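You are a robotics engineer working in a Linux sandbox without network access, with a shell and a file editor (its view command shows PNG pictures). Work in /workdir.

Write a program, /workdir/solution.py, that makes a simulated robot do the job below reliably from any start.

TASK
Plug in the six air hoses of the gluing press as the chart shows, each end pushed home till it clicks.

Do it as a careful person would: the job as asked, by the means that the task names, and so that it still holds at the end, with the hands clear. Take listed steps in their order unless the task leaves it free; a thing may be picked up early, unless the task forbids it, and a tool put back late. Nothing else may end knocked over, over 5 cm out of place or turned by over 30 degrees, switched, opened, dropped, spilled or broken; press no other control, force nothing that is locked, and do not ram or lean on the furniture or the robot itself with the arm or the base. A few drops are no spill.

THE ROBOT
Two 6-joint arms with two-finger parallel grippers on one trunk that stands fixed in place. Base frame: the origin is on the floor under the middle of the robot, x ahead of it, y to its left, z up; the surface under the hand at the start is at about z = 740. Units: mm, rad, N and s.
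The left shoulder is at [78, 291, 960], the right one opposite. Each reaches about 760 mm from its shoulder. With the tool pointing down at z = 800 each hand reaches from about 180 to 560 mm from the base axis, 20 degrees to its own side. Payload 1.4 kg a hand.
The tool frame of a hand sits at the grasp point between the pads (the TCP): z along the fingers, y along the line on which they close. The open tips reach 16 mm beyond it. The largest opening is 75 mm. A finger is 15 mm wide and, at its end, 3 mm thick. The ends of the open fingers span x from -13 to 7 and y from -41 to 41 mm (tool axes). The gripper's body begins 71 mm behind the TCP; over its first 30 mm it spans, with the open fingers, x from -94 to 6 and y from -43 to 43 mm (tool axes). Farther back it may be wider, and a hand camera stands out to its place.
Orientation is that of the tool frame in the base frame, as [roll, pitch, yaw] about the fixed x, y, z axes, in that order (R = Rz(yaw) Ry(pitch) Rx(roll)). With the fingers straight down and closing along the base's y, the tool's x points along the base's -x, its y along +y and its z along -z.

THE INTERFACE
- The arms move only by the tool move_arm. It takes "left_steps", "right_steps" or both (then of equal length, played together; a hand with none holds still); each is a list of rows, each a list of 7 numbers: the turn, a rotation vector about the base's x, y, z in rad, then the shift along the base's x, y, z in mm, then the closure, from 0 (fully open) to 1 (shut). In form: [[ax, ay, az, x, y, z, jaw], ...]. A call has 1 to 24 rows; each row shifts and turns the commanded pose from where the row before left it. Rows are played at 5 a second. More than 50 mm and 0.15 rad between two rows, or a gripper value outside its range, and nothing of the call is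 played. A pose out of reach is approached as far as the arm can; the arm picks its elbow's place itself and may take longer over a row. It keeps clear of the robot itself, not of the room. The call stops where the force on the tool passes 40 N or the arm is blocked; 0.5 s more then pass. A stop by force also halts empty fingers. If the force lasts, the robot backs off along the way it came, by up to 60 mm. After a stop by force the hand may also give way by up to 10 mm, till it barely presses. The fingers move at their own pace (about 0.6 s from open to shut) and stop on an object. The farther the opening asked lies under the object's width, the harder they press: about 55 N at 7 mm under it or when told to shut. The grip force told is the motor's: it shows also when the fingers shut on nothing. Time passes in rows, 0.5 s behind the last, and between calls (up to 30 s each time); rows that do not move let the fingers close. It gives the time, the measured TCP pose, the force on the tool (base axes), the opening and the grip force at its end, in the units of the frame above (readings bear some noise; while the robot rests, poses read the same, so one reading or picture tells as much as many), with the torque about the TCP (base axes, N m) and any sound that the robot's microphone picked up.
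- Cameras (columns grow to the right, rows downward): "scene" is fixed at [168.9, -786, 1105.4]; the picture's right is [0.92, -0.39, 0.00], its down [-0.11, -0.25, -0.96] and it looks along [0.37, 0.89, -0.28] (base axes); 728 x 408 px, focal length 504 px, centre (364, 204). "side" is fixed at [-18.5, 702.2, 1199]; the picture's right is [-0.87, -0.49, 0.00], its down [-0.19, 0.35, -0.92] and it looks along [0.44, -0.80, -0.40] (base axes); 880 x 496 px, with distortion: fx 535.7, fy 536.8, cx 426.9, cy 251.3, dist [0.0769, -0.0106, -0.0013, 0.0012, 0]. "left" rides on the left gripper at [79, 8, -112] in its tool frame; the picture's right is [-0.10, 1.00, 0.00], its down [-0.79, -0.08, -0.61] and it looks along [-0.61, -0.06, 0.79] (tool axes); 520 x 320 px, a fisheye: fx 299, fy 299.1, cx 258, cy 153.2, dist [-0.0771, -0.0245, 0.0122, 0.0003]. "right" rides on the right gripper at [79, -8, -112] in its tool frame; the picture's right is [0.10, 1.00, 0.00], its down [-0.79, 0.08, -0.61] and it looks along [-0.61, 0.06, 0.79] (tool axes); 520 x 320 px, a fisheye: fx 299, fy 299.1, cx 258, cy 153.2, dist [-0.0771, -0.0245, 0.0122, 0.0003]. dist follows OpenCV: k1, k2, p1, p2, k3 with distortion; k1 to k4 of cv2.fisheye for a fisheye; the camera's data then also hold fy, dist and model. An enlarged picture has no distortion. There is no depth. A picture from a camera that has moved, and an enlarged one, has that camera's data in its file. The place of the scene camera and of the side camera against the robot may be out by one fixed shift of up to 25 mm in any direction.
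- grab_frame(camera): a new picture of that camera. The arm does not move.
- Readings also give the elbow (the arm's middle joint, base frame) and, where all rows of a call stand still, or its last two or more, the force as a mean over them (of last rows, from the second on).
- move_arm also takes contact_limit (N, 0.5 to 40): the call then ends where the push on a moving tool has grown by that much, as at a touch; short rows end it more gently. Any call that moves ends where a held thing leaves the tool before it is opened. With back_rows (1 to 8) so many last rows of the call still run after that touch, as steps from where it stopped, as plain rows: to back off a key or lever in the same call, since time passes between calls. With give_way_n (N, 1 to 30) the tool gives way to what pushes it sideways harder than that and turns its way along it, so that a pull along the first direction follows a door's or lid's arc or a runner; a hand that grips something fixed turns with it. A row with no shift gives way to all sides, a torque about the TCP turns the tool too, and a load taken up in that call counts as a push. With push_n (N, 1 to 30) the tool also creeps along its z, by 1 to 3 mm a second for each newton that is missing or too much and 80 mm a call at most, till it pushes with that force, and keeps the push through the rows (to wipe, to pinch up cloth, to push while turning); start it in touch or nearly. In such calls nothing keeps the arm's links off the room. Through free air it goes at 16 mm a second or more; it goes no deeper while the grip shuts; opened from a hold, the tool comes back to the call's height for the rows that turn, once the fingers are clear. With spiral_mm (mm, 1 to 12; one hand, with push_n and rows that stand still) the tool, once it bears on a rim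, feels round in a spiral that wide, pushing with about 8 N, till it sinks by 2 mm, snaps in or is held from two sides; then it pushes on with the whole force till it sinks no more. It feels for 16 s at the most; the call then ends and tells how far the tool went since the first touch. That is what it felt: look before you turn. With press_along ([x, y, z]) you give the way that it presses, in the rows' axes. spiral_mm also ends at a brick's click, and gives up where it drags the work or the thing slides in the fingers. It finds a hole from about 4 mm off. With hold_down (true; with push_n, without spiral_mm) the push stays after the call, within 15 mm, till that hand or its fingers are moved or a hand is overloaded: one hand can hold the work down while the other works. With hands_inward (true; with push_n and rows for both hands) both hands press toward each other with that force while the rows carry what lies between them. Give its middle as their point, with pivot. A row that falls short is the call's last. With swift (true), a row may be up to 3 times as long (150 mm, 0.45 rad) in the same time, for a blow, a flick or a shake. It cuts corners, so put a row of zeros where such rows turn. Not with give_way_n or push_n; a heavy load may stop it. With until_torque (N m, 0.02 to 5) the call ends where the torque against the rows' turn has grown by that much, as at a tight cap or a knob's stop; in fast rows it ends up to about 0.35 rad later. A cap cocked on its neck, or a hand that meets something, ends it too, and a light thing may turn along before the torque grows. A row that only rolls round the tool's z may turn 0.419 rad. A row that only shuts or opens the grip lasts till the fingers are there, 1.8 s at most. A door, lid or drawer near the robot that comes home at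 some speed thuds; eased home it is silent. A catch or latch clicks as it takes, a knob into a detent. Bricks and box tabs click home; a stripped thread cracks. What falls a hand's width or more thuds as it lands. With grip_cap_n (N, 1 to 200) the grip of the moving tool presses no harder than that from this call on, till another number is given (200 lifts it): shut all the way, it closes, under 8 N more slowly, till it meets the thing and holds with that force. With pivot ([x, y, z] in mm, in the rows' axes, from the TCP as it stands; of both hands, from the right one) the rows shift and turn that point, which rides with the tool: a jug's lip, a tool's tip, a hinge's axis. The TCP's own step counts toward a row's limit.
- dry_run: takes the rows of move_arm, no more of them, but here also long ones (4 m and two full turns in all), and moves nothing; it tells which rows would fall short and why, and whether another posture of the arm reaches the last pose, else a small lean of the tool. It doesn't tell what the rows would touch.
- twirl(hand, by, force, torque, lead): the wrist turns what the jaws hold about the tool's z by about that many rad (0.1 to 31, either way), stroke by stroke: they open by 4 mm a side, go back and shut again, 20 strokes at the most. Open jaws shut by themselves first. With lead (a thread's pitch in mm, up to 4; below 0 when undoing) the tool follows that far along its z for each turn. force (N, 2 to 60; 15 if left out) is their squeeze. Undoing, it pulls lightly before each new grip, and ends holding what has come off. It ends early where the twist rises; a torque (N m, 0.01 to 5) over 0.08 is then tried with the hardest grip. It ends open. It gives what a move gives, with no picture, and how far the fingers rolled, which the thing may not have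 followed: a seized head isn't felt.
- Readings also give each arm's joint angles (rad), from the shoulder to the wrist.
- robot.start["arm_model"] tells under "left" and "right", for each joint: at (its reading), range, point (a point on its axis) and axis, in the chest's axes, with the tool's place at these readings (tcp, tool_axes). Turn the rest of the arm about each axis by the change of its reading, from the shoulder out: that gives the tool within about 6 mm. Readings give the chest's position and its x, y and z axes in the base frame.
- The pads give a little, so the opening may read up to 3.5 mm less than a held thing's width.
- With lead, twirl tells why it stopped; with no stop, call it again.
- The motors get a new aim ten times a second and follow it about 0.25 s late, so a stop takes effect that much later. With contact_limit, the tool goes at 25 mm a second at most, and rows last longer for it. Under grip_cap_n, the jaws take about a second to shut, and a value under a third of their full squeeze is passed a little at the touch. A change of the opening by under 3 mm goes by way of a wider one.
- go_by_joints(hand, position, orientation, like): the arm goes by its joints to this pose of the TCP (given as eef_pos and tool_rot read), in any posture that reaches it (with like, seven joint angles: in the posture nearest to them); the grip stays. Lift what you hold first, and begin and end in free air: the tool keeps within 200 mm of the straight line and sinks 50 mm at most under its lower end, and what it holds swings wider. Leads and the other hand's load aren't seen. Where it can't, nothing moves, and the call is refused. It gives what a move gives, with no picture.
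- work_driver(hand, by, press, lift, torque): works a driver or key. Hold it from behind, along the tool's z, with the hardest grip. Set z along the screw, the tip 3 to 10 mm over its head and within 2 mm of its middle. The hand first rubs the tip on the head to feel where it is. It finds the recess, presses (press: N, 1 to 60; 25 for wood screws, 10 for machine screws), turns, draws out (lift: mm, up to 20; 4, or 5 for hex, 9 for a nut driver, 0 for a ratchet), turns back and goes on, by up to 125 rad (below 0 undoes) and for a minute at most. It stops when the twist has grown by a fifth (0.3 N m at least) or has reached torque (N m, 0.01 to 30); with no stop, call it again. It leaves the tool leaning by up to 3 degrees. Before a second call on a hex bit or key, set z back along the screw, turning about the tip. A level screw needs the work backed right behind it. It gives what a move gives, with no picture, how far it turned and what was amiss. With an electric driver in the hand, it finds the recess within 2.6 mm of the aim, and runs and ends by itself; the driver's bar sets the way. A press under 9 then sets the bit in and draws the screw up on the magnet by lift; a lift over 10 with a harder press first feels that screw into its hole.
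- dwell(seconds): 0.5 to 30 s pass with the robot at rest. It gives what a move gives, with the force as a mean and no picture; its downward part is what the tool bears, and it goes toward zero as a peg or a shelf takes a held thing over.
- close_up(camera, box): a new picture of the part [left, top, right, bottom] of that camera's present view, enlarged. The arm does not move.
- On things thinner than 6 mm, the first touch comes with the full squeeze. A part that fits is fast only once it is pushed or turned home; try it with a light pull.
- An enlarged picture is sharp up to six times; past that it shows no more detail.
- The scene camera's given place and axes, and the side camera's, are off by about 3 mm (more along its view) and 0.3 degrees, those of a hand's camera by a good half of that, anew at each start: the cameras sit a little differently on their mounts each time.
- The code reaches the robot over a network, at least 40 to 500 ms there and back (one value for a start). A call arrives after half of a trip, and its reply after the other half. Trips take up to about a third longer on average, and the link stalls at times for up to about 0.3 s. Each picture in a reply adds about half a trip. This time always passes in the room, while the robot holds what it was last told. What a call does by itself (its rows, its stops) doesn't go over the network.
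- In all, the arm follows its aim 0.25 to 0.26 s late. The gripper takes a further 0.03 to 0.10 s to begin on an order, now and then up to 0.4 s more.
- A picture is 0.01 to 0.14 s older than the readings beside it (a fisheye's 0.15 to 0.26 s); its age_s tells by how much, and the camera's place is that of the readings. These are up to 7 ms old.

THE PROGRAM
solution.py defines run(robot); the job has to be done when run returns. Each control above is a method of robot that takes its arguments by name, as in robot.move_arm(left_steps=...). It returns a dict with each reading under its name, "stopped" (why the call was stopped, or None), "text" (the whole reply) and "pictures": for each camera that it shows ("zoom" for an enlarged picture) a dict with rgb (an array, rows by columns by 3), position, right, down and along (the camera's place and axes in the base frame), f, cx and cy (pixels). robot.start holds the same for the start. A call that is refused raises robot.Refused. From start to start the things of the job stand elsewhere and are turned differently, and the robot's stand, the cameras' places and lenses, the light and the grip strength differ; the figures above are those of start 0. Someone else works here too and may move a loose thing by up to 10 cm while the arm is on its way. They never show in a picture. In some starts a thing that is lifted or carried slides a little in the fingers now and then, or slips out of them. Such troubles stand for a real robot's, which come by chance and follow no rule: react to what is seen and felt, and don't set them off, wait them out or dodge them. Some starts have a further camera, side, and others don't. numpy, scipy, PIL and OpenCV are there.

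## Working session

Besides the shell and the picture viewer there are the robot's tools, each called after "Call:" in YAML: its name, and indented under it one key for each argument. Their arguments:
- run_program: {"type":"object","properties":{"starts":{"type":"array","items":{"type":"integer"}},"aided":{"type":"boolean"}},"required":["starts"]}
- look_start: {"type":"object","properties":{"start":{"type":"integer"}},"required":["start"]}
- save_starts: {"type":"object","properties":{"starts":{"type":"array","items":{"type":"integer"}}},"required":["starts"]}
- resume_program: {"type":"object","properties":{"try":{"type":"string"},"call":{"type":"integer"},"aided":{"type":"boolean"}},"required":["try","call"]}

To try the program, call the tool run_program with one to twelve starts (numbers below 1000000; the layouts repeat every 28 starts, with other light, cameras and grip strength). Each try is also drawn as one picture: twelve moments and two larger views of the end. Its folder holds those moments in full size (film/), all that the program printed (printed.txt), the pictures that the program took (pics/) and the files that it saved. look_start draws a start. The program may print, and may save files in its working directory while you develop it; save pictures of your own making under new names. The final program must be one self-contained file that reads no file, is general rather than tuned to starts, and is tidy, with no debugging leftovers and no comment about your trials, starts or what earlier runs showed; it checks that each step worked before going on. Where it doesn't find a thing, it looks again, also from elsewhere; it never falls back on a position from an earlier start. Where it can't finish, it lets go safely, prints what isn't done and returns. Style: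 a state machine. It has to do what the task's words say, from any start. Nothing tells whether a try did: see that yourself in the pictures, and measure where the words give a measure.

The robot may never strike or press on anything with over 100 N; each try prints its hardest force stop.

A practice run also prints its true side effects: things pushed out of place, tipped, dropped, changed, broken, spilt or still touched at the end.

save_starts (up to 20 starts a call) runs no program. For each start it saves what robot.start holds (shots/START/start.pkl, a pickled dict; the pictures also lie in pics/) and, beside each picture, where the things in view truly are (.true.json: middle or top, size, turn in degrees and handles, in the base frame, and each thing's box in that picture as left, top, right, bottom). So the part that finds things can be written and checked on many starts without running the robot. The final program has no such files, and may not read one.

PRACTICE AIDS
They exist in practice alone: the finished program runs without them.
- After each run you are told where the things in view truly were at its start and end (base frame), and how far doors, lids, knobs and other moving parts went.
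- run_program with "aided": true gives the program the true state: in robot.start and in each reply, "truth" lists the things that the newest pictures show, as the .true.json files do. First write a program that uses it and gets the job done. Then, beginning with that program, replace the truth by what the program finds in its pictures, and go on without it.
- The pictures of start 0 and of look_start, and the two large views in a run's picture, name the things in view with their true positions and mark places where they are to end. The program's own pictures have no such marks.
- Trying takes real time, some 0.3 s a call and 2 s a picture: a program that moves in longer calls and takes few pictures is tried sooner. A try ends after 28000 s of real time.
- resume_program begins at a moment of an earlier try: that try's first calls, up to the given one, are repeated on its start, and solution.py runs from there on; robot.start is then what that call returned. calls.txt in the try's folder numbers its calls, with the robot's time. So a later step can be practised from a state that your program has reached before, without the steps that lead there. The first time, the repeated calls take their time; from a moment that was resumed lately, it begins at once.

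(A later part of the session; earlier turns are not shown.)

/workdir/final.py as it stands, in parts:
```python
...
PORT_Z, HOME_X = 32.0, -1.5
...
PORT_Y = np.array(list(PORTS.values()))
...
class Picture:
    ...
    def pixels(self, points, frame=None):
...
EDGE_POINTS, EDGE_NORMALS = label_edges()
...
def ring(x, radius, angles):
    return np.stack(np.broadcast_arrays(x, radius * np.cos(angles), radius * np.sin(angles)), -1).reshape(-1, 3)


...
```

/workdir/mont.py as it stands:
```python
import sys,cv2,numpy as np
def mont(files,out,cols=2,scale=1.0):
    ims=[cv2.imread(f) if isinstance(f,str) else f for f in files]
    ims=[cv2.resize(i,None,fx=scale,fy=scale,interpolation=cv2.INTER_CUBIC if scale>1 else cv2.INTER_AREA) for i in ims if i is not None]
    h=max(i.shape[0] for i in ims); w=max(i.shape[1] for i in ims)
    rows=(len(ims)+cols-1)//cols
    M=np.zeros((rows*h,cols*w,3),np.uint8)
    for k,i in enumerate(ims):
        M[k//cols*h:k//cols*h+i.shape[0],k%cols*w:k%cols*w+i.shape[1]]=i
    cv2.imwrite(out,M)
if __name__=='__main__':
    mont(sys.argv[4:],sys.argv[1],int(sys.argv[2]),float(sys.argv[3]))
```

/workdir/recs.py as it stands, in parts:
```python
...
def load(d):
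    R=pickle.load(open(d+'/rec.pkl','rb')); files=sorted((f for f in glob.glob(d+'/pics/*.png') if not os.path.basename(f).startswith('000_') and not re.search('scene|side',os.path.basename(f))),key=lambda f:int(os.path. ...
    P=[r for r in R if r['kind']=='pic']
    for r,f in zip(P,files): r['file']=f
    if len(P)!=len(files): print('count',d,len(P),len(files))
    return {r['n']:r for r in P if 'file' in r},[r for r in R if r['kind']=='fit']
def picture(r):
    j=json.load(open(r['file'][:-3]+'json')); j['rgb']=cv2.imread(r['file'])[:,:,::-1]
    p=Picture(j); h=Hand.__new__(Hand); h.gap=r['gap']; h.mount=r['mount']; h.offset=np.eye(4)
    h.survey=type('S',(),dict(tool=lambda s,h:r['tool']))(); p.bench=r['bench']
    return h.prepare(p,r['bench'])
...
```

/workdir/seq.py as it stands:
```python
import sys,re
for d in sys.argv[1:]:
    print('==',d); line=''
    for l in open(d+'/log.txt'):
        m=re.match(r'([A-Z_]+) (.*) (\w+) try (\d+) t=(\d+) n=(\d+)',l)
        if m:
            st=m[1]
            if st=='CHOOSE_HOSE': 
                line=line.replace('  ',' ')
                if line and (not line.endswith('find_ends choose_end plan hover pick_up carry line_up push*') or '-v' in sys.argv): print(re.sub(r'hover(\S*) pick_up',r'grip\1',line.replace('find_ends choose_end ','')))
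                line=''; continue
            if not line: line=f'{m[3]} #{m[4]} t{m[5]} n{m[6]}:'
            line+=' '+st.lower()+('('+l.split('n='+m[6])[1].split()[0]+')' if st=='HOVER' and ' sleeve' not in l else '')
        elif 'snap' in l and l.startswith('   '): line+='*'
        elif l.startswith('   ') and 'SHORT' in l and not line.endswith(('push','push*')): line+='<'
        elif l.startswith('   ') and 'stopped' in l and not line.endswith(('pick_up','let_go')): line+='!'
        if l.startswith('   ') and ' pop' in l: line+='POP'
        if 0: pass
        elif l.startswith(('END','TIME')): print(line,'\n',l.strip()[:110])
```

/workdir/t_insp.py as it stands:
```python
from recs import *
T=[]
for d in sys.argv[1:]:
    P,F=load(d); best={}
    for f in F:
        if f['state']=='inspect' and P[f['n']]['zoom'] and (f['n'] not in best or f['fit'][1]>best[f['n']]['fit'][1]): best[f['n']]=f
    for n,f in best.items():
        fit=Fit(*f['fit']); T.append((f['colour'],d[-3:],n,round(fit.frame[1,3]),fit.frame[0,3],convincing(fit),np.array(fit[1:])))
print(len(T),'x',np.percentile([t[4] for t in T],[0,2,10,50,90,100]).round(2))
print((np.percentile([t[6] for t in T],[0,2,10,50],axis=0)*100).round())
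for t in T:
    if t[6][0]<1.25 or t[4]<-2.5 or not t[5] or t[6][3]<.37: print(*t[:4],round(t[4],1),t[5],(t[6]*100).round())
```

Call:
run_program:
  starts: [113,115,116,118,120,122,123,125,124,132,121,114]

```text
start 113: the program ran to its end; ended at 798 s after 493 calls; force stops 0; side effects: none; picture: runs/017_start113/film.png
truly, at the start (base frame, mm): yellow air hose middle [368.0, 257.0, 743.0]; yellow hose plug middle [458.0, 352.0, 747.0], turned -55.0 degrees; yellow hose plug middle [489.0, 308.0, 747.0], turned -55.0 degrees; blue air hose middle [269.0, 83.0, 744.0]; blue hose plug middle [369.0, 166.0, 747.0], turned -64.0 degrees; blue hose plug middle [396.0, 119.0, 747.0], turned -63.0 degrees; green air hose middle [317.0, 65.0, 745.0]; green hose plug middle [447.0, 58.0, 747.0], turned -103.0 degrees; green hose plug middle [433.0, 5.0, 747.0], turned -108.0 degrees; black air hose middle [342.0, -101.0, 743.0]; black hose plug middle [468.0, -68.0, 747.0], turned -87.0 degrees; black hose plug middle [471.0, -122.0, 747.0], turned -87.0 degrees; red air hose middle [279.0, -172.0, 743.0]; red hose plug middle [409.0, -177.0, 747.0], turned -104.0 degrees; red hose plug middle [396.0, -227.0, 747.0], turned -102.0 degrees; white air hose middle [363.0, -272.0, 743.0]
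truly, at the end (base frame, mm): yellow air hose middle [417.0, -194.0, 759.0]; yellow hose plug middle [526.0, -67.0, 772.0], turned -90.0 degrees; yellow hose plug middle [526.0, -305.0, 772.0], turned -90.0 degrees; blue air hose middle [401.0, 130.0, 753.0]; blue hose plug middle [526.0, 162.0, 772.0], turned -90.0 degrees; blue hose plug middle [525.0, 85.0, 772.0], turned -90.0 degrees; green air hose middle [421.0, 148.0, 757.0]; green hose plug middle [526.0, 285.0, 772.0], turned -90.0 degrees; green hose plug middle [526.0, 9.0, 772.0], turned -90.0 degrees; black air hose middle [401.0, -137.0, 753.0]; black hose plug middle [526.0, -105.0, 772.0], turned -90.0 degrees; black hose plug middle [526.0, -182.0, 772.0], turned -90.0 degrees; red air hose middle [408.0, 150.0, 757.0]; red hose plug middle [526.0, 245.0, 772.0], turned -90.0 degrees; red hose plug middle [526.0, 47.0, 772.0], turned -90.0 degrees; white air hose middle [413.0, -147.0, 757.0]

start 115: the program ran to its end; ended at 1394 s after 972 calls; force stops 0; side effects: none; picture: runs/017_start115/film.png
truly, at the start (base frame, mm): yellow air hose middle [370.0, 356.0, 743.0]; yellow hose plug middle [498.0, 334.0, 747.0], turned -112.0 degrees; yellow hose plug middle [478.0, 284.0, 747.0], turned -112.0 degrees; blue air hose middle [295.0, 185.0, 743.0]; blue hose plug middle [426.0, 181.0, 747.0], turned -104.0 degrees; blue hose plug middle [412.0, 128.0, 747.0], turned -104.0 degrees; green air hose middle [348.0, 60.0, 743.0]; green hose plug middle [479.0, 56.0, 747.0], turned -104.0 degrees; green hose plug middle [466.0, 4.0, 747.0], turned -104.0 degrees; black air hose middle [358.0, -90.0, 743.0]; black hose plug middle [484.0, -56.0, 747.0], turned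 -87.0 degrees; black hose plug middle [487.0, -110.0, 747.0], turned -87.0 degrees; red air hose middle [286.0, -235.0, 743.0]; red hose plug middle [381.0, -145.0, 747.0], turned -59.0 degrees; red hose plug middle [409.0, -191.0, 747.0], turned -59.0 degrees; white air hose middle [306.0, -341.0, 743.0]
truly, at the end (base frame, mm): yellow air hose middle [456.0, -209.0, 767.0]; yellow hose plug middle [526.0, -67.0, 772.0], turned -90.0 degrees; yellow hose plug middle [526.0, -304.0, 772.0], turned -92.0 degrees; blue air hose middle [401.0, 126.0, 753.0]; blue hose plug middle [526.0, 162.0, 772.0], turned -90.0 degrees; blue hose plug middle [526.0, 85.0, 772.0], turned -90.0 degrees; green air hose middle [420.0, 148.0, 758.0]; green hose plug middle [526.0, 285.0, 772.0], turned -90.0 degrees; green hose plug middle [526.0, 9.0, 772.0], turned -90.0 degrees; black air hose middle [402.0, -144.0, 751.0]; black hose plug middle [526.0, -105.0, 771.0], turned -90.0 degrees; black hose plug middle [526.0, -182.0, 772.0], turned -90.0 degrees; red air hose middle [410.0, 146.0, 765.0]; red hose plug middle [526.0, 47.0, 772.0], turned 90.0 degrees; red hose plug middle [526.0, 245.0, 772.0], turned 90.0 degrees; white air hose middle [477.0, -202.0, 773.0]

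start 116: the program ran to its end; ended at 1188 s after 655 calls; force stops 1, the hardest at 58 N; side effects: none; picture: runs/017_start116/film.png
truly, at the start (base frame, mm): yellow air hose middle [339.0, 262.0, 743.0]; yellow hose plug middle [450.0, 331.0, 747.0], turned -70.0 degrees; yellow hose plug middle [469.0, 281.0, 747.0], turned -70.0 degrees; blue air hose middle [261.0, 160.0, 743.0]; blue hose plug middle [386.0, 195.0, 747.0], turned -86.0 degrees; blue hose plug middle [390.0, 142.0, 747.0], turned -86.0 degrees; green air hose middle [325.0, 83.0, 743.0]; green hose plug middle [454.0, 98.0, 747.0], turned -95.0 degrees; green hose plug middle [449.0, 45.0, 747.0], turned -95.0 degrees; black air hose middle [319.0, -82.0, 744.0]; black hose plug middle [432.0, -11.0, 747.0], turned -70.0 degrees; black hose plug middle [443.0, -60.0, 747.0], turned -67.0 degrees; red air hose middle [323.0, -156.0, 744.0]; red hose plug middle [452.0, -142.0, 747.0], turned -95.0 degrees; red hose plug middle [447.0, -196.0, 747.0], turned -96.0 degrees; white air hose middle [315.0, -365.0, 743.0]
truly, at the end (base frame, mm): yellow air hose middle [415.0, -184.0, 757.0]; yellow hose plug middle [526.0, -67.0, 772.0], turned -89.0 degrees; yellow hose plug middle [526.0, -305.0, 772.0], turned -90.0 degrees; blue air hose middle [401.0, 136.0, 753.0]; blue hose plug middle [525.0, 162.0, 772.0], turned -90.0 degrees; blue hose plug middle [526.0, 85.0, 772.0], turned -90.0 degrees; green air hose middle [421.0, 148.0, 756.0]; green hose plug middle [526.0, 285.0, 772.0], turned -90.0 degrees; green hose plug middle [526.0, 9.0, 772.0], turned -90.0 degrees; black air hose middle [400.0, -143.0, 753.0]; black hose plug middle [526.0,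 -105.0, 772.0], turned -90.0 degrees; black hose plug middle [525.0, -182.0, 772.0], turned -90.0 degrees; red air hose middle [408.0, 147.0, 758.0]; red hose plug middle [526.0, 245.0, 772.0], turned -90.0 degrees; red hose plug middle [526.0, 47.0, 772.0], turned -90.0 degrees; white air hose middle [413.0, -148.0, 757.0]

start 118: the program ran to its end; ended at 1144 s after 713 calls; force stops 0; side effects: none; picture: runs/017_start118/film.png
truly, at the start (base frame, mm): yellow air hose middle [284.0, 261.0, 743.0]; yellow hose plug middle [392.0, 334.0, 747.0], turned -68.0 degrees; yellow hose plug middle [413.0, 285.0, 747.0], turned -68.0 degrees; blue air hose middle [284.0, 166.0, 743.0]; blue hose plug middle [413.0, 182.0, 747.0], turned -95.0 degrees; blue hose plug middle [409.0, 128.0, 747.0], turned -95.0 degrees; green air hose middle [366.0, 91.0, 743.0]; green hose plug middle [496.0, 107.0, 747.0], turned -95.0 degrees; green hose plug middle [491.0, 53.0, 747.0], turned -95.0 degrees; black air hose middle [328.0, -153.0, 743.0]; black hose plug middle [423.0, -63.0, 747.0], turned -63.0 degrees; black hose plug middle [450.0, -109.0, 747.0], turned -59.0 degrees; red air hose middle [325.0, -198.0, 744.0]; red hose plug middle [450.0, -166.0, 747.0], turned -84.0 degrees; red hose plug middle [454.0, -217.0, 747.0], turned -90.0 degrees; white air hose middle [290.0, -341.0, 743.0]
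truly, at the end (base frame, mm): yellow air hose middle [413.0, -191.0, 758.0]; yellow hose plug middle [526.0, -67.0, 772.0], turned -89.0 degrees; yellow hose plug middle [526.0, -305.0, 772.0], turned -90.0 degrees; blue air hose middle [401.0, 129.0, 754.0]; blue hose plug middle [526.0, 162.0, 772.0], turned -90.0 degrees; blue hose plug middle [526.0, 85.0, 772.0], turned -90.0 degrees; green air hose middle [481.0, 157.0, 775.0]; green hose plug middle [526.0, 9.0, 772.0], turned -90.0 degrees; green hose plug middle [526.0, 285.0, 772.0], turned 91.0 degrees; black air hose middle [401.0, -150.0, 753.0]; black hose plug middle [526.0, -105.0, 772.0], turned -89.0 degrees; black hose plug middle [526.0, -182.0, 772.0], turned -90.0 degrees; red air hose middle [409.0, 147.0, 760.0]; red hose plug middle [526.0, 47.0, 772.0], turned 90.0 degrees; red hose plug middle [526.0, 245.0, 772.0], turned 91.0 degrees; white air hose middle [413.0, -146.0, 757.0]

start 120: the program ran to its end; ended at 822 s after 488 calls; force stops 0; side effects: none; picture: runs/017_start120/film.png
truly, at the start (base frame, mm): yellow air hose middle [309.0, 247.0, 743.0]; yellow hose plug middle [423.0, 312.0, 747.0], turned -72.0 degrees; yellow hose plug middle [439.0, 260.0, 747.0], turned -72.0 degrees; blue air hose middle [288.0, 126.0, 743.0]; blue hose plug middle [410.0, 172.0, 747.0], turned -81.0 degrees; blue hose plug middle [418.0, 118.0, 747.0], turned -81.0 degrees; green air hose middle [310.0, -18.0, 743.0]; green hose plug middle [416.0, 58.0, 747.0], turned -66.0 degrees; green hose plug middle [438.0, 8.0, 747.0], turned -66.0 degrees; black air hose middle [302.0, -121.0, 744.0]; black hose plug middle [427.0, -65.0, 747.0], turned -75.0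 degrees; black hose plug middle [424.0, -119.0, 747.0], turned -72.0 degrees; red air hose middle [327.0, -194.0, 744.0]; red hose plug middle [450.0, -188.0, 747.0], turned -99.0 degrees; red hose plug middle [454.0, -236.0, 747.0], turned -100.0 degrees; white air hose middle [299.0, -287.0, 743.0]
truly, at the end (base frame, mm): yellow air hose middle [413.0, -190.0, 757.0]; yellow hose plug middle [526.0, -67.0, 772.0], turned -90.0 degrees; yellow hose plug middle [526.0, -305.0, 772.0], turned -90.0 degrees; blue air hose middle [400.0, 121.0, 753.0]; blue hose plug middle [526.0, 162.0, 772.0], turned -90.0 degrees; blue hose plug middle [526.0, 85.0, 772.0], turned -90.0 degrees; green air hose middle [420.0, 148.0, 758.0]; green hose plug middle [526.0, 285.0, 772.0], turned -90.0 degrees; green hose plug middle [526.0, 9.0, 772.0], turned -90.0 degrees; black air hose middle [401.0, -152.0, 753.0]; black hose plug middle [526.0, -105.0, 772.0], turned -90.0 degrees; black hose plug middle [526.0, -182.0, 772.0], turned -90.0 degrees; red air hose middle [407.0, 150.0, 760.0]; red hose plug middle [525.0, 47.0, 772.0], turned 89.0 degrees; red hose plug middle [526.0, 245.0, 772.0], turned 90.0 degrees; white air hose middle [413.0, -147.0, 757.0]

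start 122: the program ran to its end; ended at 843 s after 483 calls; force stops 0; side effects: none; picture: runs/017_start122/film.png
truly, at the start (base frame, mm): yellow air hose middle [286.0, 237.0, 744.0]; yellow hose plug middle [380.0, 330.0, 747.0], turned -57.0 degrees; yellow hose plug middle [406.0, 281.0, 747.0], turned -58.0 degrees; blue air hose middle [279.0, 151.0, 744.0]; blue hose plug middle [397.0, 189.0, 747.0], turned -85.0 degrees; blue hose plug middle [415.0, 142.0, 747.0], turned -83.0 degrees; green air hose middle [355.0, 9.0, 743.0]; green hose plug middle [469.0, 72.0, 747.0], turned -73.0 degrees; green hose plug middle [485.0, 20.0, 747.0], turned -73.0 degrees; black air hose middle [365.0, -108.0, 743.0]; black hose plug middle [489.0, -70.0, 747.0], turned -85.0 degrees; black hose plug middle [494.0, -123.0, 747.0], turned -85.0 degrees; red air hose middle [353.0, -189.0, 743.0]; red hose plug middle [481.0, -163.0, 747.0], turned -91.0 degrees; red hose plug middle [480.0, -217.0, 747.0], turned -91.0 degrees; white air hose middle [307.0, -355.0, 743.0]
truly, at the end (base frame, mm): yellow air hose middle [416.0, -192.0, 757.0]; yellow hose plug middle [526.0, -67.0, 772.0], turned -90.0 degrees; yellow hose plug middle [525.0, -305.0, 772.0], turned -90.0 degrees; blue air hose middle [401.0, 122.0, 752.0]; blue hose plug middle [526.0, 162.0, 772.0], turned -90.0 degrees; blue hose plug middle [526.0, 85.0, 772.0], turned -90.0 degrees; green air hose middle [421.0, 147.0, 756.0]; green hose plug middle [525.0, 285.0, 772.0], turned -90.0 degrees; green hose plug middle [526.0, 9.0, 772.0], turned -90.0 degrees; black air hose middle [401.0, -137.0, 753.0]; black hose plug middle [526.0, -105.0, 772.0], turned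 -90.0 degrees; black hose plug middle [526.0, -182.0, 772.0], turned -90.0 degrees; red air hose middle [414.0, 161.0, 758.0]; red hose plug middle [525.0, 245.0, 772.0], turned -89.0 degrees; red hose plug middle [526.0, 47.0, 772.0], turned -90.0 degrees; white air hose middle [413.0, -147.0, 757.0]

start 123: the program ran to its end; ended at 983 s after 539 calls; force stops 0; side effects: none; picture: runs/017_start123/film.png
truly, at the start (base frame, mm): yellow air hose middle [362.0, 349.0, 743.0]; yellow hose plug middle [488.0, 315.0, 747.0], turned -117.0 degrees; yellow hose plug middle [463.0, 267.0, 747.0], turned -117.0 degrees; blue air hose middle [348.0, 148.0, 744.0]; blue hose plug middle [469.0, 198.0, 747.0], turned -78.0 degrees; blue hose plug middle [479.0, 145.0, 747.0], turned -79.0 degrees; green air hose middle [357.0, 91.0, 744.0]; green hose plug middle [481.0, 64.0, 747.0], turned -110.0 degrees; green hose plug middle [471.0, 30.0, 747.0], turned -112.0 degrees; black air hose middle [343.0, 0.0, 743.0]; black hose plug middle [469.0, -32.0, 747.0], turned -116.0 degrees; black hose plug middle [446.0, -81.0, 747.0], turned -116.0 degrees; red air hose middle [318.0, -123.0, 743.0]; red hose plug middle [442.0, -164.0, 747.0], turned -121.0 degrees; red hose plug middle [414.0, -211.0, 747.0], turned -121.0 degrees; white air hose middle [299.0, -237.0, 743.0]
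truly, at the end (base frame, mm): yellow air hose middle [414.0, -194.0, 754.0]; yellow hose plug middle [526.0, -67.0, 772.0], turned -89.0 degrees; yellow hose plug middle [526.0, -305.0, 772.0], turned -90.0 degrees; blue air hose middle [455.0, 192.0, 755.0]; blue hose plug middle [526.0, 162.0, 772.0], turned -90.0 degrees; blue hose plug middle [525.0, 86.0, 772.0], turned -92.0 degrees; green air hose middle [427.0, 146.0, 756.0]; green hose plug middle [526.0, 285.0, 772.0], turned -90.0 degrees; green hose plug middle [526.0, 9.0, 772.0], turned -90.0 degrees; black air hose middle [402.0, -159.0, 758.0]; black hose plug middle [526.0, -105.0, 772.0], turned -90.0 degrees; black hose plug middle [526.0, -182.0, 772.0], turned -90.0 degrees; red air hose middle [408.0, 150.0, 756.0]; red hose plug middle [526.0, 245.0, 772.0], turned -90.0 degrees; red hose plug middle [526.0, 47.0, 772.0], turned -90.0 degrees; white air hose middle [413.0, -148.0, 755.0]

start 125: the program ran to its end; ended at 1571 s after 857 calls; force stops 0; side effects: none; picture: runs/017_start125/film.png
truly, at the start (base frame, mm): yellow air hose middle [333.0, 319.0, 743.0]; yellow hose plug middle [462.0, 296.0, 747.0], turned -112.0 degrees; yellow hose plug middle [442.0, 246.0, 747.0], turned -112.0 degrees; blue air hose middle [316.0, 203.0, 743.0]; blue hose plug middle [446.0, 195.0, 747.0], turned -106.0 degrees; blue hose plug middle [432.0, 143.0, 747.0], turned -106.0 degrees; green air hose middle [341.0, 75.0, 743.0]; green hose plug middle [472.0, 76.0, 747.0], turned -102.0 degrees; green hose plug middle [461.0, 23.0, 747.0], turned -102.0 degrees; black air hose middle [354.0, -30.0, 743.0]; black hose plug middle [481.0, -60.0, 747.0], turned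 -115.0 degrees; black hose plug middle [458.0, -109.0, 747.0], turned -115.0 degrees; red air hose middle [306.0, -211.0, 743.0]; red hose plug middle [430.0, -170.0, 747.0], turned -84.0 degrees; red hose plug middle [436.0, -224.0, 747.0], turned -84.0 degrees; white air hose middle [334.0, -366.0, 743.0]
truly, at the end (base frame, mm): yellow air hose middle [415.0, -184.0, 755.0]; yellow hose plug middle [526.0, -305.0, 772.0], turned 90.0 degrees; yellow hose plug middle [526.0, -67.0, 772.0], turned 90.0 degrees; blue air hose middle [400.0, 126.0, 753.0]; blue hose plug middle [526.0, 162.0, 771.0], turned -90.0 degrees; blue hose plug middle [526.0, 85.0, 772.0], turned -90.0 degrees; green air hose middle [432.0, 162.0, 761.0]; green hose plug middle [526.0, 285.0, 772.0], turned -130.0 degrees; green hose plug middle [526.0, 9.0, 772.0], turned -90.0 degrees; black air hose middle [403.0, -161.0, 757.0]; black hose plug middle [526.0, -105.0, 772.0], turned -91.0 degrees; black hose plug middle [526.0, -182.0, 772.0], turned -90.0 degrees; red air hose middle [444.0, 156.0, 768.0]; red hose plug middle [526.0, 245.0, 772.0], turned -82.0 degrees; red hose plug middle [526.0, 47.0, 772.0], turned 89.0 degrees; white air hose middle [450.0, -184.0, 770.0]

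start 124: the program ran to its end; ended at 1432 s after 912 calls; force stops 0; side effects: none; picture: runs/017_start124/film.png
truly, at the start (base frame, mm): yellow air hose middle [305.0, 351.0, 743.0]; yellow hose plug middle [433.0, 322.0, 747.0], turned -115.0 degrees; yellow hose plug middle [410.0, 273.0, 747.0], turned -115.0 degrees; blue air hose middle [259.0, 208.0, 743.0]; blue hose plug middle [381.0, 162.0, 747.0], turned -123.0 degrees; blue hose plug middle [352.0, 117.0, 747.0], turned -123.0 degrees; green air hose middle [365.0, 139.0, 745.0]; green hose plug middle [491.0, 152.0, 747.0], turned -93.0 degrees; green hose plug middle [488.0, 98.0, 747.0], turned -93.0 degrees; black air hose middle [337.0, 20.0, 743.0]; black hose plug middle [464.0, 51.0, 747.0], turned -88.0 degrees; black hose plug middle [466.0, -3.0, 747.0], turned -88.0 degrees; red air hose middle [351.0, -151.0, 743.0]; red hose plug middle [476.0, -188.0, 747.0], turned -118.0 degrees; red hose plug middle [451.0, -235.0, 747.0], turned -118.0 degrees; white air hose middle [308.0, -337.0, 743.0]
truly, at the end (base frame, mm): yellow air hose middle [427.0, -180.0, 766.0]; yellow hose plug middle [526.0, -305.0, 772.0], turned 89.0 degrees; yellow hose plug middle [526.0, -67.0, 772.0], turned -88.0 degrees; blue air hose middle [415.0, 157.0, 760.0]; blue hose plug middle [526.0, 162.0, 772.0], turned 90.0 degrees; blue hose plug middle [526.0, 85.0, 772.0], turned -91.0 degrees; green air hose middle [421.0, 141.0, 760.0]; green hose plug middle [526.0, 9.0, 772.0], turned 90.0 degrees; green hose plug middle [526.0, 285.0, 772.0], turned 90.0 degrees; black air hose middle [399.0, -143.0, 753.0]; black hose plug middle [525.0, -105.0, 772.0], turned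 -90.0 degrees; black hose plug middle [525.0, -182.0, 772.0], turned -90.0 degrees; red air hose middle [411.0, 159.0, 761.0]; red hose plug middle [526.0, 245.0, 772.0], turned -89.0 degrees; red hose plug middle [526.0, 47.0, 772.0], turned -90.0 degrees; white air hose middle [414.0, -147.0, 755.0]

start 132: the program ran to its end; ended at 900 s after 581 calls; force stops 0; side effects: none; picture: runs/017_start132/film.png
truly, at the start (base frame, mm): yellow air hose middle [356.0, 327.0, 744.0]; yellow hose plug middle [479.0, 371.0, 747.0], turned -81.0 degrees; yellow hose plug middle [487.0, 317.0, 747.0], turned -83.0 degrees; blue air hose middle [311.0, 251.0, 744.0]; blue hose plug middle [434.0, 216.0, 747.0], turned -119.0 degrees; blue hose plug middle [415.0, 167.0, 747.0], turned -118.0 degrees; green air hose middle [327.0, 89.0, 743.0]; green hose plug middle [456.0, 69.0, 747.0], turned -111.0 degrees; green hose plug middle [437.0, 19.0, 747.0], turned -111.0 degrees; black air hose middle [334.0, -25.0, 743.0]; black hose plug middle [458.0, -67.0, 747.0], turned -120.0 degrees; black hose plug middle [430.0, -113.0, 747.0], turned -120.0 degrees; red air hose middle [259.0, -178.0, 743.0]; red hose plug middle [386.0, -155.0, 747.0], turned -92.0 degrees; red hose plug middle [386.0, -210.0, 747.0], turned -92.0 degrees; white air hose middle [344.0, -207.0, 743.0]
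truly, at the end (base frame, mm): yellow air hose middle [423.0, -202.0, 765.0]; yellow hose plug middle [526.0, -67.0, 772.0], turned -89.0 degrees; yellow hose plug middle [525.0, -305.0, 772.0], turned -90.0 degrees; blue air hose middle [400.0, 121.0, 754.0]; blue hose plug middle [526.0, 162.0, 772.0], turned -90.0 degrees; blue hose plug middle [526.0, 85.0, 772.0], turned -90.0 degrees; green air hose middle [421.0, 147.0, 754.0]; green hose plug middle [526.0, 285.0, 772.0], turned -89.0 degrees; green hose plug middle [526.0, 9.0, 772.0], turned -90.0 degrees; black air hose middle [404.0, -161.0, 757.0]; black hose plug middle [526.0, -105.0, 772.0], turned -89.0 degrees; black hose plug middle [525.0, -182.0, 772.0], turned -90.0 degrees; red air hose middle [411.0, 144.0, 757.0]; red hose plug middle [526.0, 47.0, 772.0], turned 90.0 degrees; red hose plug middle [526.0, 245.0, 772.0], turned 89.0 degrees; white air hose middle [418.0, -141.0, 759.0]

start 121: the program ran to its end; ended at 952 s after 639 calls; force stops 0; side effects: none; picture: runs/017_start121/film.png
truly, at the start (base frame, mm): yellow air hose middle [310.0, 268.0, 743.0]; yellow hose plug middle [424.0, 332.0, 747.0], turned -73.0 degrees; yellow hose plug middle [440.0, 280.0, 747.0], turned -73.0 degrees; blue air hose middle [322.0, 174.0, 743.0]; blue hose plug middle [453.0, 167.0, 747.0], turned -105.0 degrees; blue hose plug middle [439.0, 115.0, 747.0], turned -105.0 degrees; green air hose middle [321.0, 32.0, 744.0]; green hose plug middle [445.0, 57.0, 747.0], turned -88.0 degrees; green hose plug middle [451.0, 6.0, 747.0], turned -95.0 degrees; black air hose middle [339.0, -18.0, 743.0]; black hose plug middle [466.0, -59.0, 747.0], turned -117.0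 degrees; black hose plug middle [434.0, -101.0, 747.0], turned -111.0 degrees; red air hose middle [332.0, -201.0, 743.0]; red hose plug middle [454.0, -183.0, 747.0], turned -82.0 degrees; red hose plug middle [462.0, -236.0, 747.0], turned -82.0 degrees; white air hose middle [259.0, -248.0, 743.0]
truly, at the end (base frame, mm): yellow air hose middle [439.0, -202.0, 762.0]; yellow hose plug middle [526.0, -67.0, 772.0], turned -89.0 degrees; yellow hose plug middle [526.0, -305.0, 772.0], turned -91.0 degrees; blue air hose middle [400.0, 120.0, 753.0]; blue hose plug middle [526.0, 162.0, 772.0], turned -90.0 degrees; blue hose plug middle [526.0, 85.0, 772.0], turned -90.0 degrees; green air hose middle [421.0, 147.0, 758.0]; green hose plug middle [526.0, 285.0, 772.0], turned -90.0 degrees; green hose plug middle [526.0, 9.0, 772.0], turned -90.0 degrees; black air hose middle [401.0, -139.0, 751.0]; black hose plug middle [526.0, -105.0, 772.0], turned -90.0 degrees; black hose plug middle [525.0, -182.0, 772.0], turned -90.0 degrees; red air hose middle [414.0, 127.0, 760.0]; red hose plug middle [526.0, 47.0, 772.0], turned 90.0 degrees; red hose plug middle [526.0, 245.0, 772.0], turned 90.0 degrees; white air hose middle [412.0, -147.0, 756.0]

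start 114: the program ran to its end; ended at 938 s after 523 calls; force stops 0; side effects: none; picture: runs/017_start114/film.png
truly, at the start (base frame, mm): yellow air hose middle [256.0, 344.0, 743.0]; yellow hose plug middle [381.0, 299.0, 747.0], turned -120.0 degrees; yellow hose plug middle [354.0, 262.0, 747.0], turned -120.0 degrees; blue air hose middle [300.0, 246.0, 743.0]; blue hose plug middle [424.0, 204.0, 747.0], turned -120.0 degrees; blue hose plug middle [395.0, 158.0, 747.0], turned -122.0 degrees; green air hose middle [352.0, 53.0, 743.0]; green hose plug middle [481.0, 69.0, 747.0], turned -95.0 degrees; green hose plug middle [477.0, 15.0, 747.0], turned -95.0 degrees; black air hose middle [344.0, -105.0, 743.0]; black hose plug middle [456.0, -39.0, 747.0], turned -71.0 degrees; black hose plug middle [473.0, -90.0, 747.0], turned -71.0 degrees; red air hose middle [328.0, -211.0, 744.0]; red hose plug middle [434.0, -174.0, 747.0], turned -62.0 degrees; red hose plug middle [460.0, -222.0, 747.0], turned -62.0 degrees; white air hose middle [265.0, -220.0, 743.0]
truly, at the end (base frame, mm): yellow air hose middle [413.0, -188.0, 759.0]; yellow hose plug middle [526.0, -305.0, 772.0], turned 90.0 degrees; yellow hose plug middle [526.0, -67.0, 772.0], turned 91.0 degrees; blue air hose middle [402.0, 118.0, 750.0]; blue hose plug middle [526.0, 162.0, 772.0], turned -90.0 degrees; blue hose plug middle [526.0, 85.0, 772.0], turned -90.0 degrees; green air hose middle [421.0, 146.0, 755.0]; green hose plug middle [526.0, 285.0, 772.0], turned -90.0 degrees; green hose plug middle [526.0, 9.0, 772.0], turned -90.0 degrees; black air hose middle [401.0, -139.0, 753.0]; black hose plug middle [526.0, -105.0, 772.0], turned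 -90.0 degrees; black hose plug middle [526.0, -182.0, 772.0], turned -90.0 degrees; red air hose middle [422.0, 174.0, 758.0]; red hose plug middle [526.0, 245.0, 772.0], turned -90.0 degrees; red hose plug middle [526.0, 47.0, 772.0], turned -90.0 degrees; white air hose middle [413.0, -147.0, 757.0]
```

```bash
cd /workdir; cp -r src src_v4; python3 seq.py runs/017_start* | cut -c1-150; python3 t_insp.py runs/017_start*
```

```text
== runs/017_start113
None #0 t0 n0: get_bearings
red #1 t412 n272: plan_lift grip(hose) lift lay_down
yellow #1 t578 n368: plan_lift grip(hose) lift lay_down
yellow #3 t768 n467: inspect finish 
 END open [] {'black': 2, 'blue': 2, 'green': 2, 'white': 2, 'red': 3, 'yellow': 3}
== runs/017_start114
None #0 t0 n0: get_bearings
green #2 t290 n179: plan_relay grip relay let_go
red #1 t498 n296: plan_lift grip(hose)
red #2 t527 n314: plan_lift grip(hose) lift lay_down
yellow #1 t713 n407: plan_lift grip(hose) lift lay_down
yellow #3 t903 n497: inspect finish 
 END open [] {'black': 2, 'blue': 2, 'green': 3, 'white': 2, 'red': 4, 'yellow': 3}
== runs/017_start115
None #0 t0 n0: get_bearings
red #1 t389 n270: plan_lift grip(hose) lift lay_down
yellow #1 t548 n363: plan_lift grip(hose) lift lay_down
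yellow #2 t626 n392: plan grip carry! let_go
yellow #4 t703 n445: plan_relay grip(hose)< relay! let_go
yellow #5 t739 n467: plan_relay grip(nut) relay let_go
yellow #6 t775 n489: plan grip carry! let_go
yellow #7 t803 n508: plan grip carry line_up push line_up pushPOP line_up push*
yellow #7 t869 n556: inspect
white #3 t892 n581: inspect
white #6 t997 n666: plan_fishing
white #9 t1089 n734: inspect
white #12 t1185 n814: plan_relay hover(nut)
white #13 t1258 n868: plan_relay hover(nut)
white #14 t1279 n886: plan_relay grip(nut) relay let_go
white #15 t1367 n946: inspect finish 
 END open [] {'black': 2, 'blue': 2, 'green': 2, 'white': 15, 'red': 3, 'yellow': 7}
== runs/017_start116
None #0 t0 n0: get_bearings
red #1 t484 n272: plan_lift grip(hose) lift lay_down
yellow #1 t673 n362: plan_lift grip(hose) lift lay_down
yellow #3 t876 n461: inspect plan grip carry! let_go
black #3 t931 n497: inspect plan plan_relay grip(hose)POP relay let_go
yellow #4 t1151 n629: inspect finish 
 END open [] {'black': 5, 'blue': 2, 'green': 2, 'white': 2, 'red': 3, 'yellow': 4}
== runs/017_start118
None #0 t0 n0: get_bearings
blue #2 t180 n112: plan_relay grip relay let_go
blue #3 t212 n132: plan_relay grip(hose) relay let_go
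green #1 t286 n183: plan_lift grip(hose)< lift lay_down
green #3 t459 n275: plan_relay grip(nut) relay let_go
red #1 t642 n393: plan_lift grip(hose) lift lay_down
yellow #1 t807 n485: plan_lift grip(hose) lift lay_down
yellow #3 t983 n585: inspect plan gripPOP carry line_up push*
black #3 t1042 n635: find_ends choose_end inspect finish 
 END open [] {'black': 5, 'blue': 4, 'green': 4, 'white': 2, 'red': 3, 'yellow': 3}
== runs/017_start120
None #0 t0 n0: get_bearings
red #1 t438 n275: plan_lift grip(hose) lift lay_down
yellow #1 t611 n370: plan_lift grip(hose) lift lay_down
yellow #3 t790 n462: inspect finish 
 END open [] {'black': 2, 'blue': 2, 'green': 2, 'white': 2, 'red': 3, 'yellow': 3}
== runs/017_start121
None #0 t0 n0: get_bearings
red #1 t386 n267: plan_lift grip(hose) lift lay_down
red #2 t459 n302: plan grip carry let_go
red #3 t503 n319: plan grip
red #5 t566 n368: plan_relay grip(nut) relay let_go
yellow #1 t642 n419: plan_lift grip(hose) lift lay_down
yellow #3 t769 n482: plan grip carry line_up push line_up push line_up push line_up take_anew relay let_go
yellow #4 t926 n613: inspect finish 
 END open [] {'black': 2, 'blue': 2, 'green': 2, 'white': 2, 'red': 6, 'yellow': 4}
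== runs/017_start122
None #0 t0 n0: get_bearings
red #1 t441 n268: plan_lift grip(hose) lift lay_down
yellow #1 t618 n361: plan_lift grip(hose) lift lay_down
yellow #3 t810 n457: inspect finish 
 END open [] {'black': 2, 'blue': 2, 'green': 2, 'white': 2, 'red': 3, 'yellow': 3}
== runs/017_start123
None #0 t0 n0: get_bearings
black #2 t100 n46: plan grip carry line_up push line_up take_anew relay let_go
green #2 t363 n217: plan_relay grip(nut) relay let_go
red #1 t567 n329: plan_lift grip(hose) lift lay_down
yellow #1 t749 n419: plan_lift grip(hose) lift lay_down
yellow #3 t950 n513: inspect finish 
 END open [] {'black': 3, 'blue': 2, 'green': 3, 'white': 2, 'red': 3, 'yellow': 3}
== runs/017_start124
None #0 t0 n0: get_bearings
blue #2 t200 n114: plan_relay grip(hose) relay let_go
green #1 t279 n167: plan_relay grip(nut) relay! let_go
green #2 t313 n188: plan_lift grip(hose) lift lay_down
red #1 t594 n348: plan_lift grip(hose) lift lay_down
yellow #1 t762 n440: plan_lift grip(hose) lift lay_down
yellow #3 t900 n505: plan_relay
yellow #4 t968 n556: inspect
yellow #7 t1076 n650: plan_fishing grip(hose) relay let_go
yellow #10 t1204 n737: plan_relay
yellow #11 t1215 n747: plan_relay hover(hose)
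yellow #12 t1253 n779: plan_relay
yellow #13 t1266 n790: plan_relay
yellow #14 t1284 n806: plan_relay grip(hose)
yellow #15 t1314 n830: plan_relay grip(hose) relay let_go
yellow #16 t1405 n886: inspect finish 
 END open [] {'black': 2, 'blue': 3, 'green': 4, 'white': 2, 'red': 3, 'yellow': 16}
== runs/017_start125
None #0 t0 n0: get_bearings
black #2 t102 n45: plan grip carry line_up push line_up push line_up push line_up take_anew relay let_go
green #2 t429 n248: plan_relay grip(hose) relay let_go
red #1 t651 n360: plan_lift grip(hose) lift lay_down
red #2 t726 n386: plan grip carry line_up take_anew relay let_go
red #4 t855 n448: plan_relay grip(hose) relay let_go
yellow #1 t959 n508: plan_lift grip(hose) lift lay_down
yellow #3 t1104 n571: plan_relay grip(nut)
yellow #4 t1135 n591: plan_relay grip(hose)< relay<POP let_go
yellow #5 t1183 n616: plan grip carry line_up push line_up push line_up push line_up take_anew! relay! let_go
yellow #6 t1360 n719: inspect
yellow #7 t1456 n780: inspect plan gripPOP carry line_up push*
white #2 t1532 n831: inspect finish 
 END open [] {'black': 3, 'blue': 2, 'green': 3, 'white': 2, 'red': 5, 'yellow': 7}
== runs/017_start132
None #0 t0 n0: get_bearings
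white #2 t342 n241: plan_relay grip(nut) relay let_go
white #3 t374 n261: plan grip carry! let_go
white #4 t404 n282: plan_relay grip(hose) relay let_go
white #5 t443 n301: plan grip carry line_up take_anew relay let_go
red #1 t538 n358: plan_lift grip(hose) lift lay_down
yellow #1 t696 n450: plan_lift grip(hose) lift lay_down
yellow #3 t875 n555: inspect finish 
 END open [] {'black': 2, 'blue': 2, 'green': 2, 'white': 6, 'red': 3, 'yellow': 3}
252 x [-11.   -4.8  -2.2  -0.9  -0.5  -0.3]
[[ 45.   0.   0.  24.   0.]
 [147.  45.  39.  45.   1.]
 [162.  60.  57.  48.   1.]
 [177.  79.  70.  53.   4.]]
white 115 568 -19 -4.8 False [47.  0.  0. 24.  0.]
white 115 658 -19 -4.7 False [45.  0.  0. 24.  0.]
white 115 806 -19 -4.7 False [45.  0.  0. 24.  0.]
yellow 116 465 -293 -8.4 True [173.  79.  65.  53.   1.]
white 116 466 -253 -8.7 True [179.  59.  58.  63.   2.]
black 116 467 -171 -11.0 True [147.  58.  53.  49.   6.]
yellow 116 574 -294 -3.5 True [188.  90.  81.  55.   2.]
black 116 635 -172 -2.7 True [160.  69.  71.  49.  13.]
yellow 118 589 -296 -2.6 True [201.  88.  92.  57.   2.]
white 118 590 -256 -3.7 True [184.  69.  56.  63.   1.]
black 118 591 -174 -4.9 True [158.  57.  64.  52.   4.]
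green 122 482 295 -2.7 True [172.  84.  66.  50.   2.]
yellow 124 643 -57 -4.9 False [46.  0.  0. 24.  0.]
yellow 125 730 -57 -4.6 False [47.  0.  0. 24.  0.]
white 125 731 -19 -3.0 True [186.  67.  78.  59.   4.]
white 125 792 -19 -3.4 True [183.  68.  81.  57.   5.]
```

```bash
cd /workdir && awk '/^INSPECT.*n=461/,/^PLAN .*n=5[0-9][0-9]/' runs/017_start116/log.txt | cut -c1-190 | head -60; echo; awk '/^INSPECT.*n=585/,/^LINE_UP/' runs/017_start118/log.txt | grep -v '  fit' | cut -c1-190 | head -50; grep -c 'sighted False' runs/017*/log.txt
```

```text
INSPECT valve 5 yellow try 3 t=876 n=461 
   462 879s r 9 [  -0.7   34.4   -0.3 -112.6 -185.7   77.7] at [-149.5 -241.5  185.9] F [ 0.4  0.5 -0.9] gap 75.0   
  look 464 right sighted False offset [ 0.   0.3 -0.3  2.   0.3 -0.1]
  fit 465 yellow (-2.0 -295.0 32.0 h-0 p0) -> (-7.5 -292.6 31.6 h2 p-1) [164  90  66  51   4] 
  fit 465 yellow (-8.0 -295.0 32.0 h-0 p0) -> (-8.4 -292.5 31.9 h1 p0) [173  79  65  53   1] 
  fit 466 white (-2.0 -255.0 32.0 h-0 p0) -> (-7.8 -253.1 31.3 h0 p0) [168  58  67  57   3] 
  fit 466 white (-8.0 -255.0 32.0 h-0 p0) -> (-8.7 -252.7 31.9 h1 p0) [179  59  58  63   2] 
  fit 467 black (-2.0 -172.0 32.0 h-0 p0) -> (-11.4 -171.4 32.0 h0 p-0) [135  60  55  46   9] 
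  fit 467 black (-8.0 -172.0 32.0 h-0 p0) -> (-11.0 -171.0 31.8 h-0 p1) [147  58  53  49   6] 
   468 886s r 8 [  0.7  -0.4   0.5  -0.9 186.1  -2.6] at [-150.3  -56.1  186.8] F [-1.6 -1.9  0.2] gap 75.0   
  look 470 right sighted True offset [-0.1 -0.   0.1 -0.1  0.1 -0. ]
  fit 471 black (-2.0 -95.0 32.0 h-0 p0) -> (-1.7 -94.8 31.8 h0 p0) [166  76  81  49  20] 
  fit 471 black (-8.0 -95.0 32.0 h-0 p0) -> (-1.9 -94.8 31.9 h0 p0) [163  76  81  49  19] 
  fit 472 yellow (-2.0 -57.0 32.0 h-0 p0) -> (-0.8 -56.8 32.2 h0 p1) [190  84  76  57   7] 
  fit 472 yellow (-8.0 -57.0 32.0 h-0 p0) -> (-1.1 -56.9 32.4 h0 p1) [187  84  77  57   3] 
  fit 473 white (-2.0 -19.0 32.0 h-0 p0) -> (-0.7 -18.8 32.3 h-0 p1) [176  45  74  59   1] 
  fit 473 white (-8.0 -19.0 32.0 h-0 p0) -> (-1.0 -18.9 32.5 h-0 p1) [171  45  74  59   1] 
   474 895s r 13 [  -0.7   -3.5   -0.2 -102.9 -347.4   35.8] at [-249.7 -401.6  219.3] F [-1.5  0.4 -1.1] gap 75.0   
   475 898s l 13 [  -4.1    7.    -1.    96.3 -359.8  -37.6] at [-149.    56.7  186.5] F [-2.   2.7 -1.7] gap 75.0   
  look 477 left sighted True offset [-0.   0.1  0.   0.3  0.2  0.2]
  fit 478 green (-2.0 19.0 32.0 h-0 p0) -> (-1.3 19.1 32.0 h0 p0) [172  78  76  48   2] 
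  fit 478 green (-8.0 19.0 32.0 h-0 p0) -> (-1.6 19.2 32.2 h0 p0) [168  78  75  48   2] 
  fit 479 red (-2.0 57.0 32.0 h-0 p0) -> (-0.8 57.1 32.2 h0 p1) [183  82  76  53   3] 
  fit 479 red (-8.0 57.0 32.0 h-0 p0) -> (-1.0 57.1 32.5 h-0 p1) [180  85  84  52   2] 
  fit 480 blue (-2.0 95.0 32.0 h-0 p0) -> (-0.9 95.0 32.1 h-0 p1) [175  75  72  54  10] 
  fit 480 blue (-8.0 95.0 32.0 h-0 p0) -> (-1.2 94.9 32.4 h-0 p1) [171  75  72  54  10] 
   481 906s l 8 [  1.6  -1.    0.7   3.1 191.3  -2.1] at [-152.2  241.7  183.2] F [ 2.  -0.2  1.3] gap 75.0   
  look 483 left sighted True offset [-0.  -0.2 -0.2 -0.7  0.7 -0.3]
  fit 484 blue (-2.0 172.0 32.0 h-0 p0) -> (-1.9 172.2 31.9 h0 p1) [175  77  67  56  17] 
  fit 484 blue (-8.0 172.0 32.0 h-0 p0) -> (-2.2 172.3 32.2 h0 p0) [172  76  67  56  17] 
  fit 485 red (-2.0 255.0 32.0 h-0 p0) -> (-0.8 255.2 32.3 h0 p1) [180  80  60  57   5] 
  fit 485 red (-8.0 255.0 32.0 h-0 p0) -> (-1.1 255.2 32.5 h0 p1) [177  79  61  57   3] 
  fit 486 green (-2.0 295.0 32.0 h-0 p0) -> (-0.8 295.2 32.1 h-0 p1) [181  84  71  53   2] 
  fit 486 green (-8.0 295.0 32.0 h-0 p0) -> (-1.0 295.1 32.3 h-0 p1) [176  84  71  53   2] 
PLAN right clamp shut yellow try 3 t=907 n=486 
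   487 913s l 8 [  2.2  -6.4  -1.1 -98.8 167.8  38. ] at [-248.1  402.3  221.1] F [0.8 0.6 0.4] gap 75.0   
HOVER right clamp shut yellow try 3 t=913 n=487 sleeve -18 lean 40 flip 0 right (-8.4 -295.0 32.0 h-0 p0) carry
   488 917s r 10 [   0.6  -29.4    0.5  208.   109.6 -129.1] at [ -44.5 -293.3   93.5] F [-1.8  0.2  0.7] gap 35.9   
  look 490 right sighted True offset [-0.2 -0.3  0.1 -1.2  0.1 -0.5]
PICK_UP right clamp shut yellow try 3 t=918 n=490 
   491 920s r 3 [ -0.3   0.   -1.    9.7  -1.6 -37.9] at [ -34.6 -294.5   57.1] F [-2.   0.   1.4] gap 24.2   
   492 923s r 8 [  0.   0.   0.   0.   0. -16.] at [ -33.4 -295.1   42.4] F [ 0.2 -0.2  1.2] gap 24.2   
   493 924s r 1 [0. 0. 0. 0. 0. 0.] at [ -34.1 -294.4   41.7] F [-1.7  1.   0.1] gap 13.9   
   494 926s r 6 [  0.    0.   -0.  -29.8  -0.4  35.6] at [ -37.5 -294.1   50.2] F [-2.7 -0.2 -2.1] gap 12.5  stopped in row 4 (right hand): the force on the tool passed  
CARRY right clamp shut yellow try 3 t=926 n=494 
   495 927s r 3 [ -0.2   5.    0.1 -33.2  -1.3  -0.2] at [ -37.9 -293.9   50.3] F [ 1.3 -0.2 -4.4] gap 12.5  stopped in row 1 (right hand): the force on the tool changed 
LET_GO right clamp shut yellow try 3 t=927 n=495 
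   496 929s r 1 [0. 0. 0. 0. 0. 0.] at [ -38.5 -293.    49.4] F [ 0.4  0.1 -0.7] gap 21.5   
   497 931s r 3 [  0.    0.   -0.  -13.9  -0.2  65.1] at [ -52.  -294.7  113.7] F [-1.4  0.7 -0.9] gap 21.5   
CHOOSE_HOSE right clamp shut yellow try 3 t=931 n=497 
FIND_ENDS right clamp shut black try 3 t=931 n=497 
   498 934s r 8 [  -0.4   38.1    0.3 -148.4  122.2   72.7] at [-199.5 -172.9  186.7] F [-1.7 -0.5 -1.5] gap 74.8   
  look 500 right sighted True offset [-0.  -0.4  0.1 -1.1 -0.  -1. ]
  found 500 black 
   501 939s r 4 [  0.1   0.6  -0.3  29.3 -27.   -2.4] at [-169.6 -199.9  184.9] F [-2.2 -2.1 -0.8] gap 74.8   
  look 503 right sighted True offset [-0.1 -0.4  0.1 -1.5  0.  -0.6]
  found 503 black 
   504 944s r 6 [   0.1   -0.1    0.5 -105.2   -1.     1.5] at [-275.5 -198.5  185. ] F [ 1.   0.2 -0.1] gap 74.8   
  look 506 right sighted False offset [-0.1 -0.4  0.1 -1.5  0.  -0.6]
  found 506 black 

INSPECT valve 5 yellow try 3 t=983 n=585 
   586 986s r 9 [   0.5   32.    -0.2 -109.4 -179.    78.8] at [-149.  -240.7  187. ] F [-0.7  0.1 -1.8] gap 75.1   
  look 588 right sighted False offset [ 0.2  0.1 -0.2  1.  -0.2 -0.5]
   592 992s r 8 [  0.8   2.6   0.6  -2.9 186.2  -1.5] at [-149.   -55.9  187.4] F [-1.7 -1.1 -0.2] gap 75.1   
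  look 594 right sighted True offset [-0.1 -0.1  0.1 -0.3  0.1 -0.4]
   598 997s r 6 [ -0.9   1.4  -0.3  -2.7 112.4  -2.8] at [-151.5   56.7  185. ] F [-3.  -2.4 -1.3] gap 75.1   
  look 600 right sighted True offset [ 0.2  0.2 -0.   0.5 -0.9  0.5]
   604 1005s r 16 [  -1.7  -11.8   -0.1  -94.  -463.1   35.4] at [-249.5 -403.4  218.4] F [-1.  -0.2 -2. ] gap 75.1   
   605 1007s l 8 [  -0.3    5.3   -0.8  102.1 -160.3  -36.4] at [-150.5  240.1  185.3] F [-1.1  0.4 -1.1] gap 75.0   
  look 607 left sighted True offset [ 0.3 -0.1 -0.  -0.2 -1.  -0.2]
PLAN right clamp open white try 2 t=1008 n=610 
   611 1013s l 8 [   1.1   -4.9    0.  -101.7  162.4   34.5] at [-248.5  400.4  220.7] F [ 0.5  0.4 -0.5] gap 75.0   
HOVER right clamp open white try 2 t=1013 n=611 sleeve -18 lean 40 flip 0 right (-3.7 -255.0 32.0 h-0 p0) carry
   612 1016s r 10 [   1.1  -26.9    1.3  207.1  149.5 -122.1] at [ -39.4 -252.    93. ] F [-1.1  0.4  1. ] gap 35.9   
  look 614 right sighted True offset [-0.2  0.   0.1  0.5  0.2 -0.5]
PICK_UP right clamp open white try 2 t=1017 n=614 
   615 1018s r 3 [ -0.9  -0.   -1.1  10.8  -4.4 -37.2] at [ -28.5 -255.    58.8] F [-0.4 -0.8  0.8] gap 23.8   
   616 1021s r 9 [  0.   0.   0.   0.   0. -18.] at [ -28.5 -254.5   39.8] F [-0.6  0.6  0.5] gap 23.8   
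   617 1022s r 1 [0. 0. 0. 0. 0. 0.] at [ -29.5 -256.    39.1] F [-3.2  0.5  2.3] gap 14.7   
   618 1024s r 6 [  0.    0.   -0.  -29.9   0.9  35.2] at [ -59.3 -255.3   72.4] F [ 0.   0.3 -1.7] gap 14.6 pop  
CARRY right clamp open white try 2 t=1024 n=618 
   619 1026s r 3 [  0.4   0.2   0.3 -11.6   0.7 -25.3] at [ -70.3 -256.2   48.8] F [ 0.2 -0.6  1.6] gap 14.6   
LINE_UP right clamp open white try 2 t=1026 n=619 
runs/017_start113/log.txt:2
runs/017_start114/log.txt:4
runs/017_start115/log.txt:21
runs/017_start116/log.txt:5
runs/017_start118/log.txt:7
runs/017_start120/log.txt:1
runs/017_start121/log.txt:4
runs/017_start122/log.txt:3
runs/017_start123/log.txt:4
runs/017_start124/log.txt:17
runs/017_start125/log.txt:4
runs/017_start132/log.txt:5
```

```bash
cd /workdir && python3 - <<'E'
from recs import *
ims=[]
for d,ns in (('116',(464,465,466,467)),('118',(588,589,590,591))):
    P,F=load('runs/017_start'+d)
    for n in ns:
        r=P[n]; p=picture(r); im=cv2.imread(r['file']); im=np.clip(im*min(2,125/np.median(im)),0,255).astype(np.uint8)
        S=2 if not r['zoom'] else 1
        im=cv2.resize(im,None,fx=S,fy=S,interpolation=cv2.INTER_CUBIC)
        pts=np.r_[EDGE_POINTS,np.concatenate([ring(0,9,np.arange(24)*np.pi/12)+[0,y,PORT_Z] for y in PORT_Y])]
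        for u in p.pixels(pts)*S+(S-1)/2: cv2.circle(im,(int(u[0]),int(u[1])),1,(255,0,255),-1)
        im=im[::-1,::-1]
        if not r['zoom']: im=im[100:420,200:840]
        else: im=cv2.resize(im,(213,213),interpolation=cv2.INTER_AREA); im=np.r_[im,np.zeros((107,213,3),np.uint8)]
        ims.append(im)
cv2.imwrite('tmp/a.png',np.concatenate([np.concatenate(ims[:4],1),np.concatenate(ims[4:],1)]))
E
```

```text
(no output)
```

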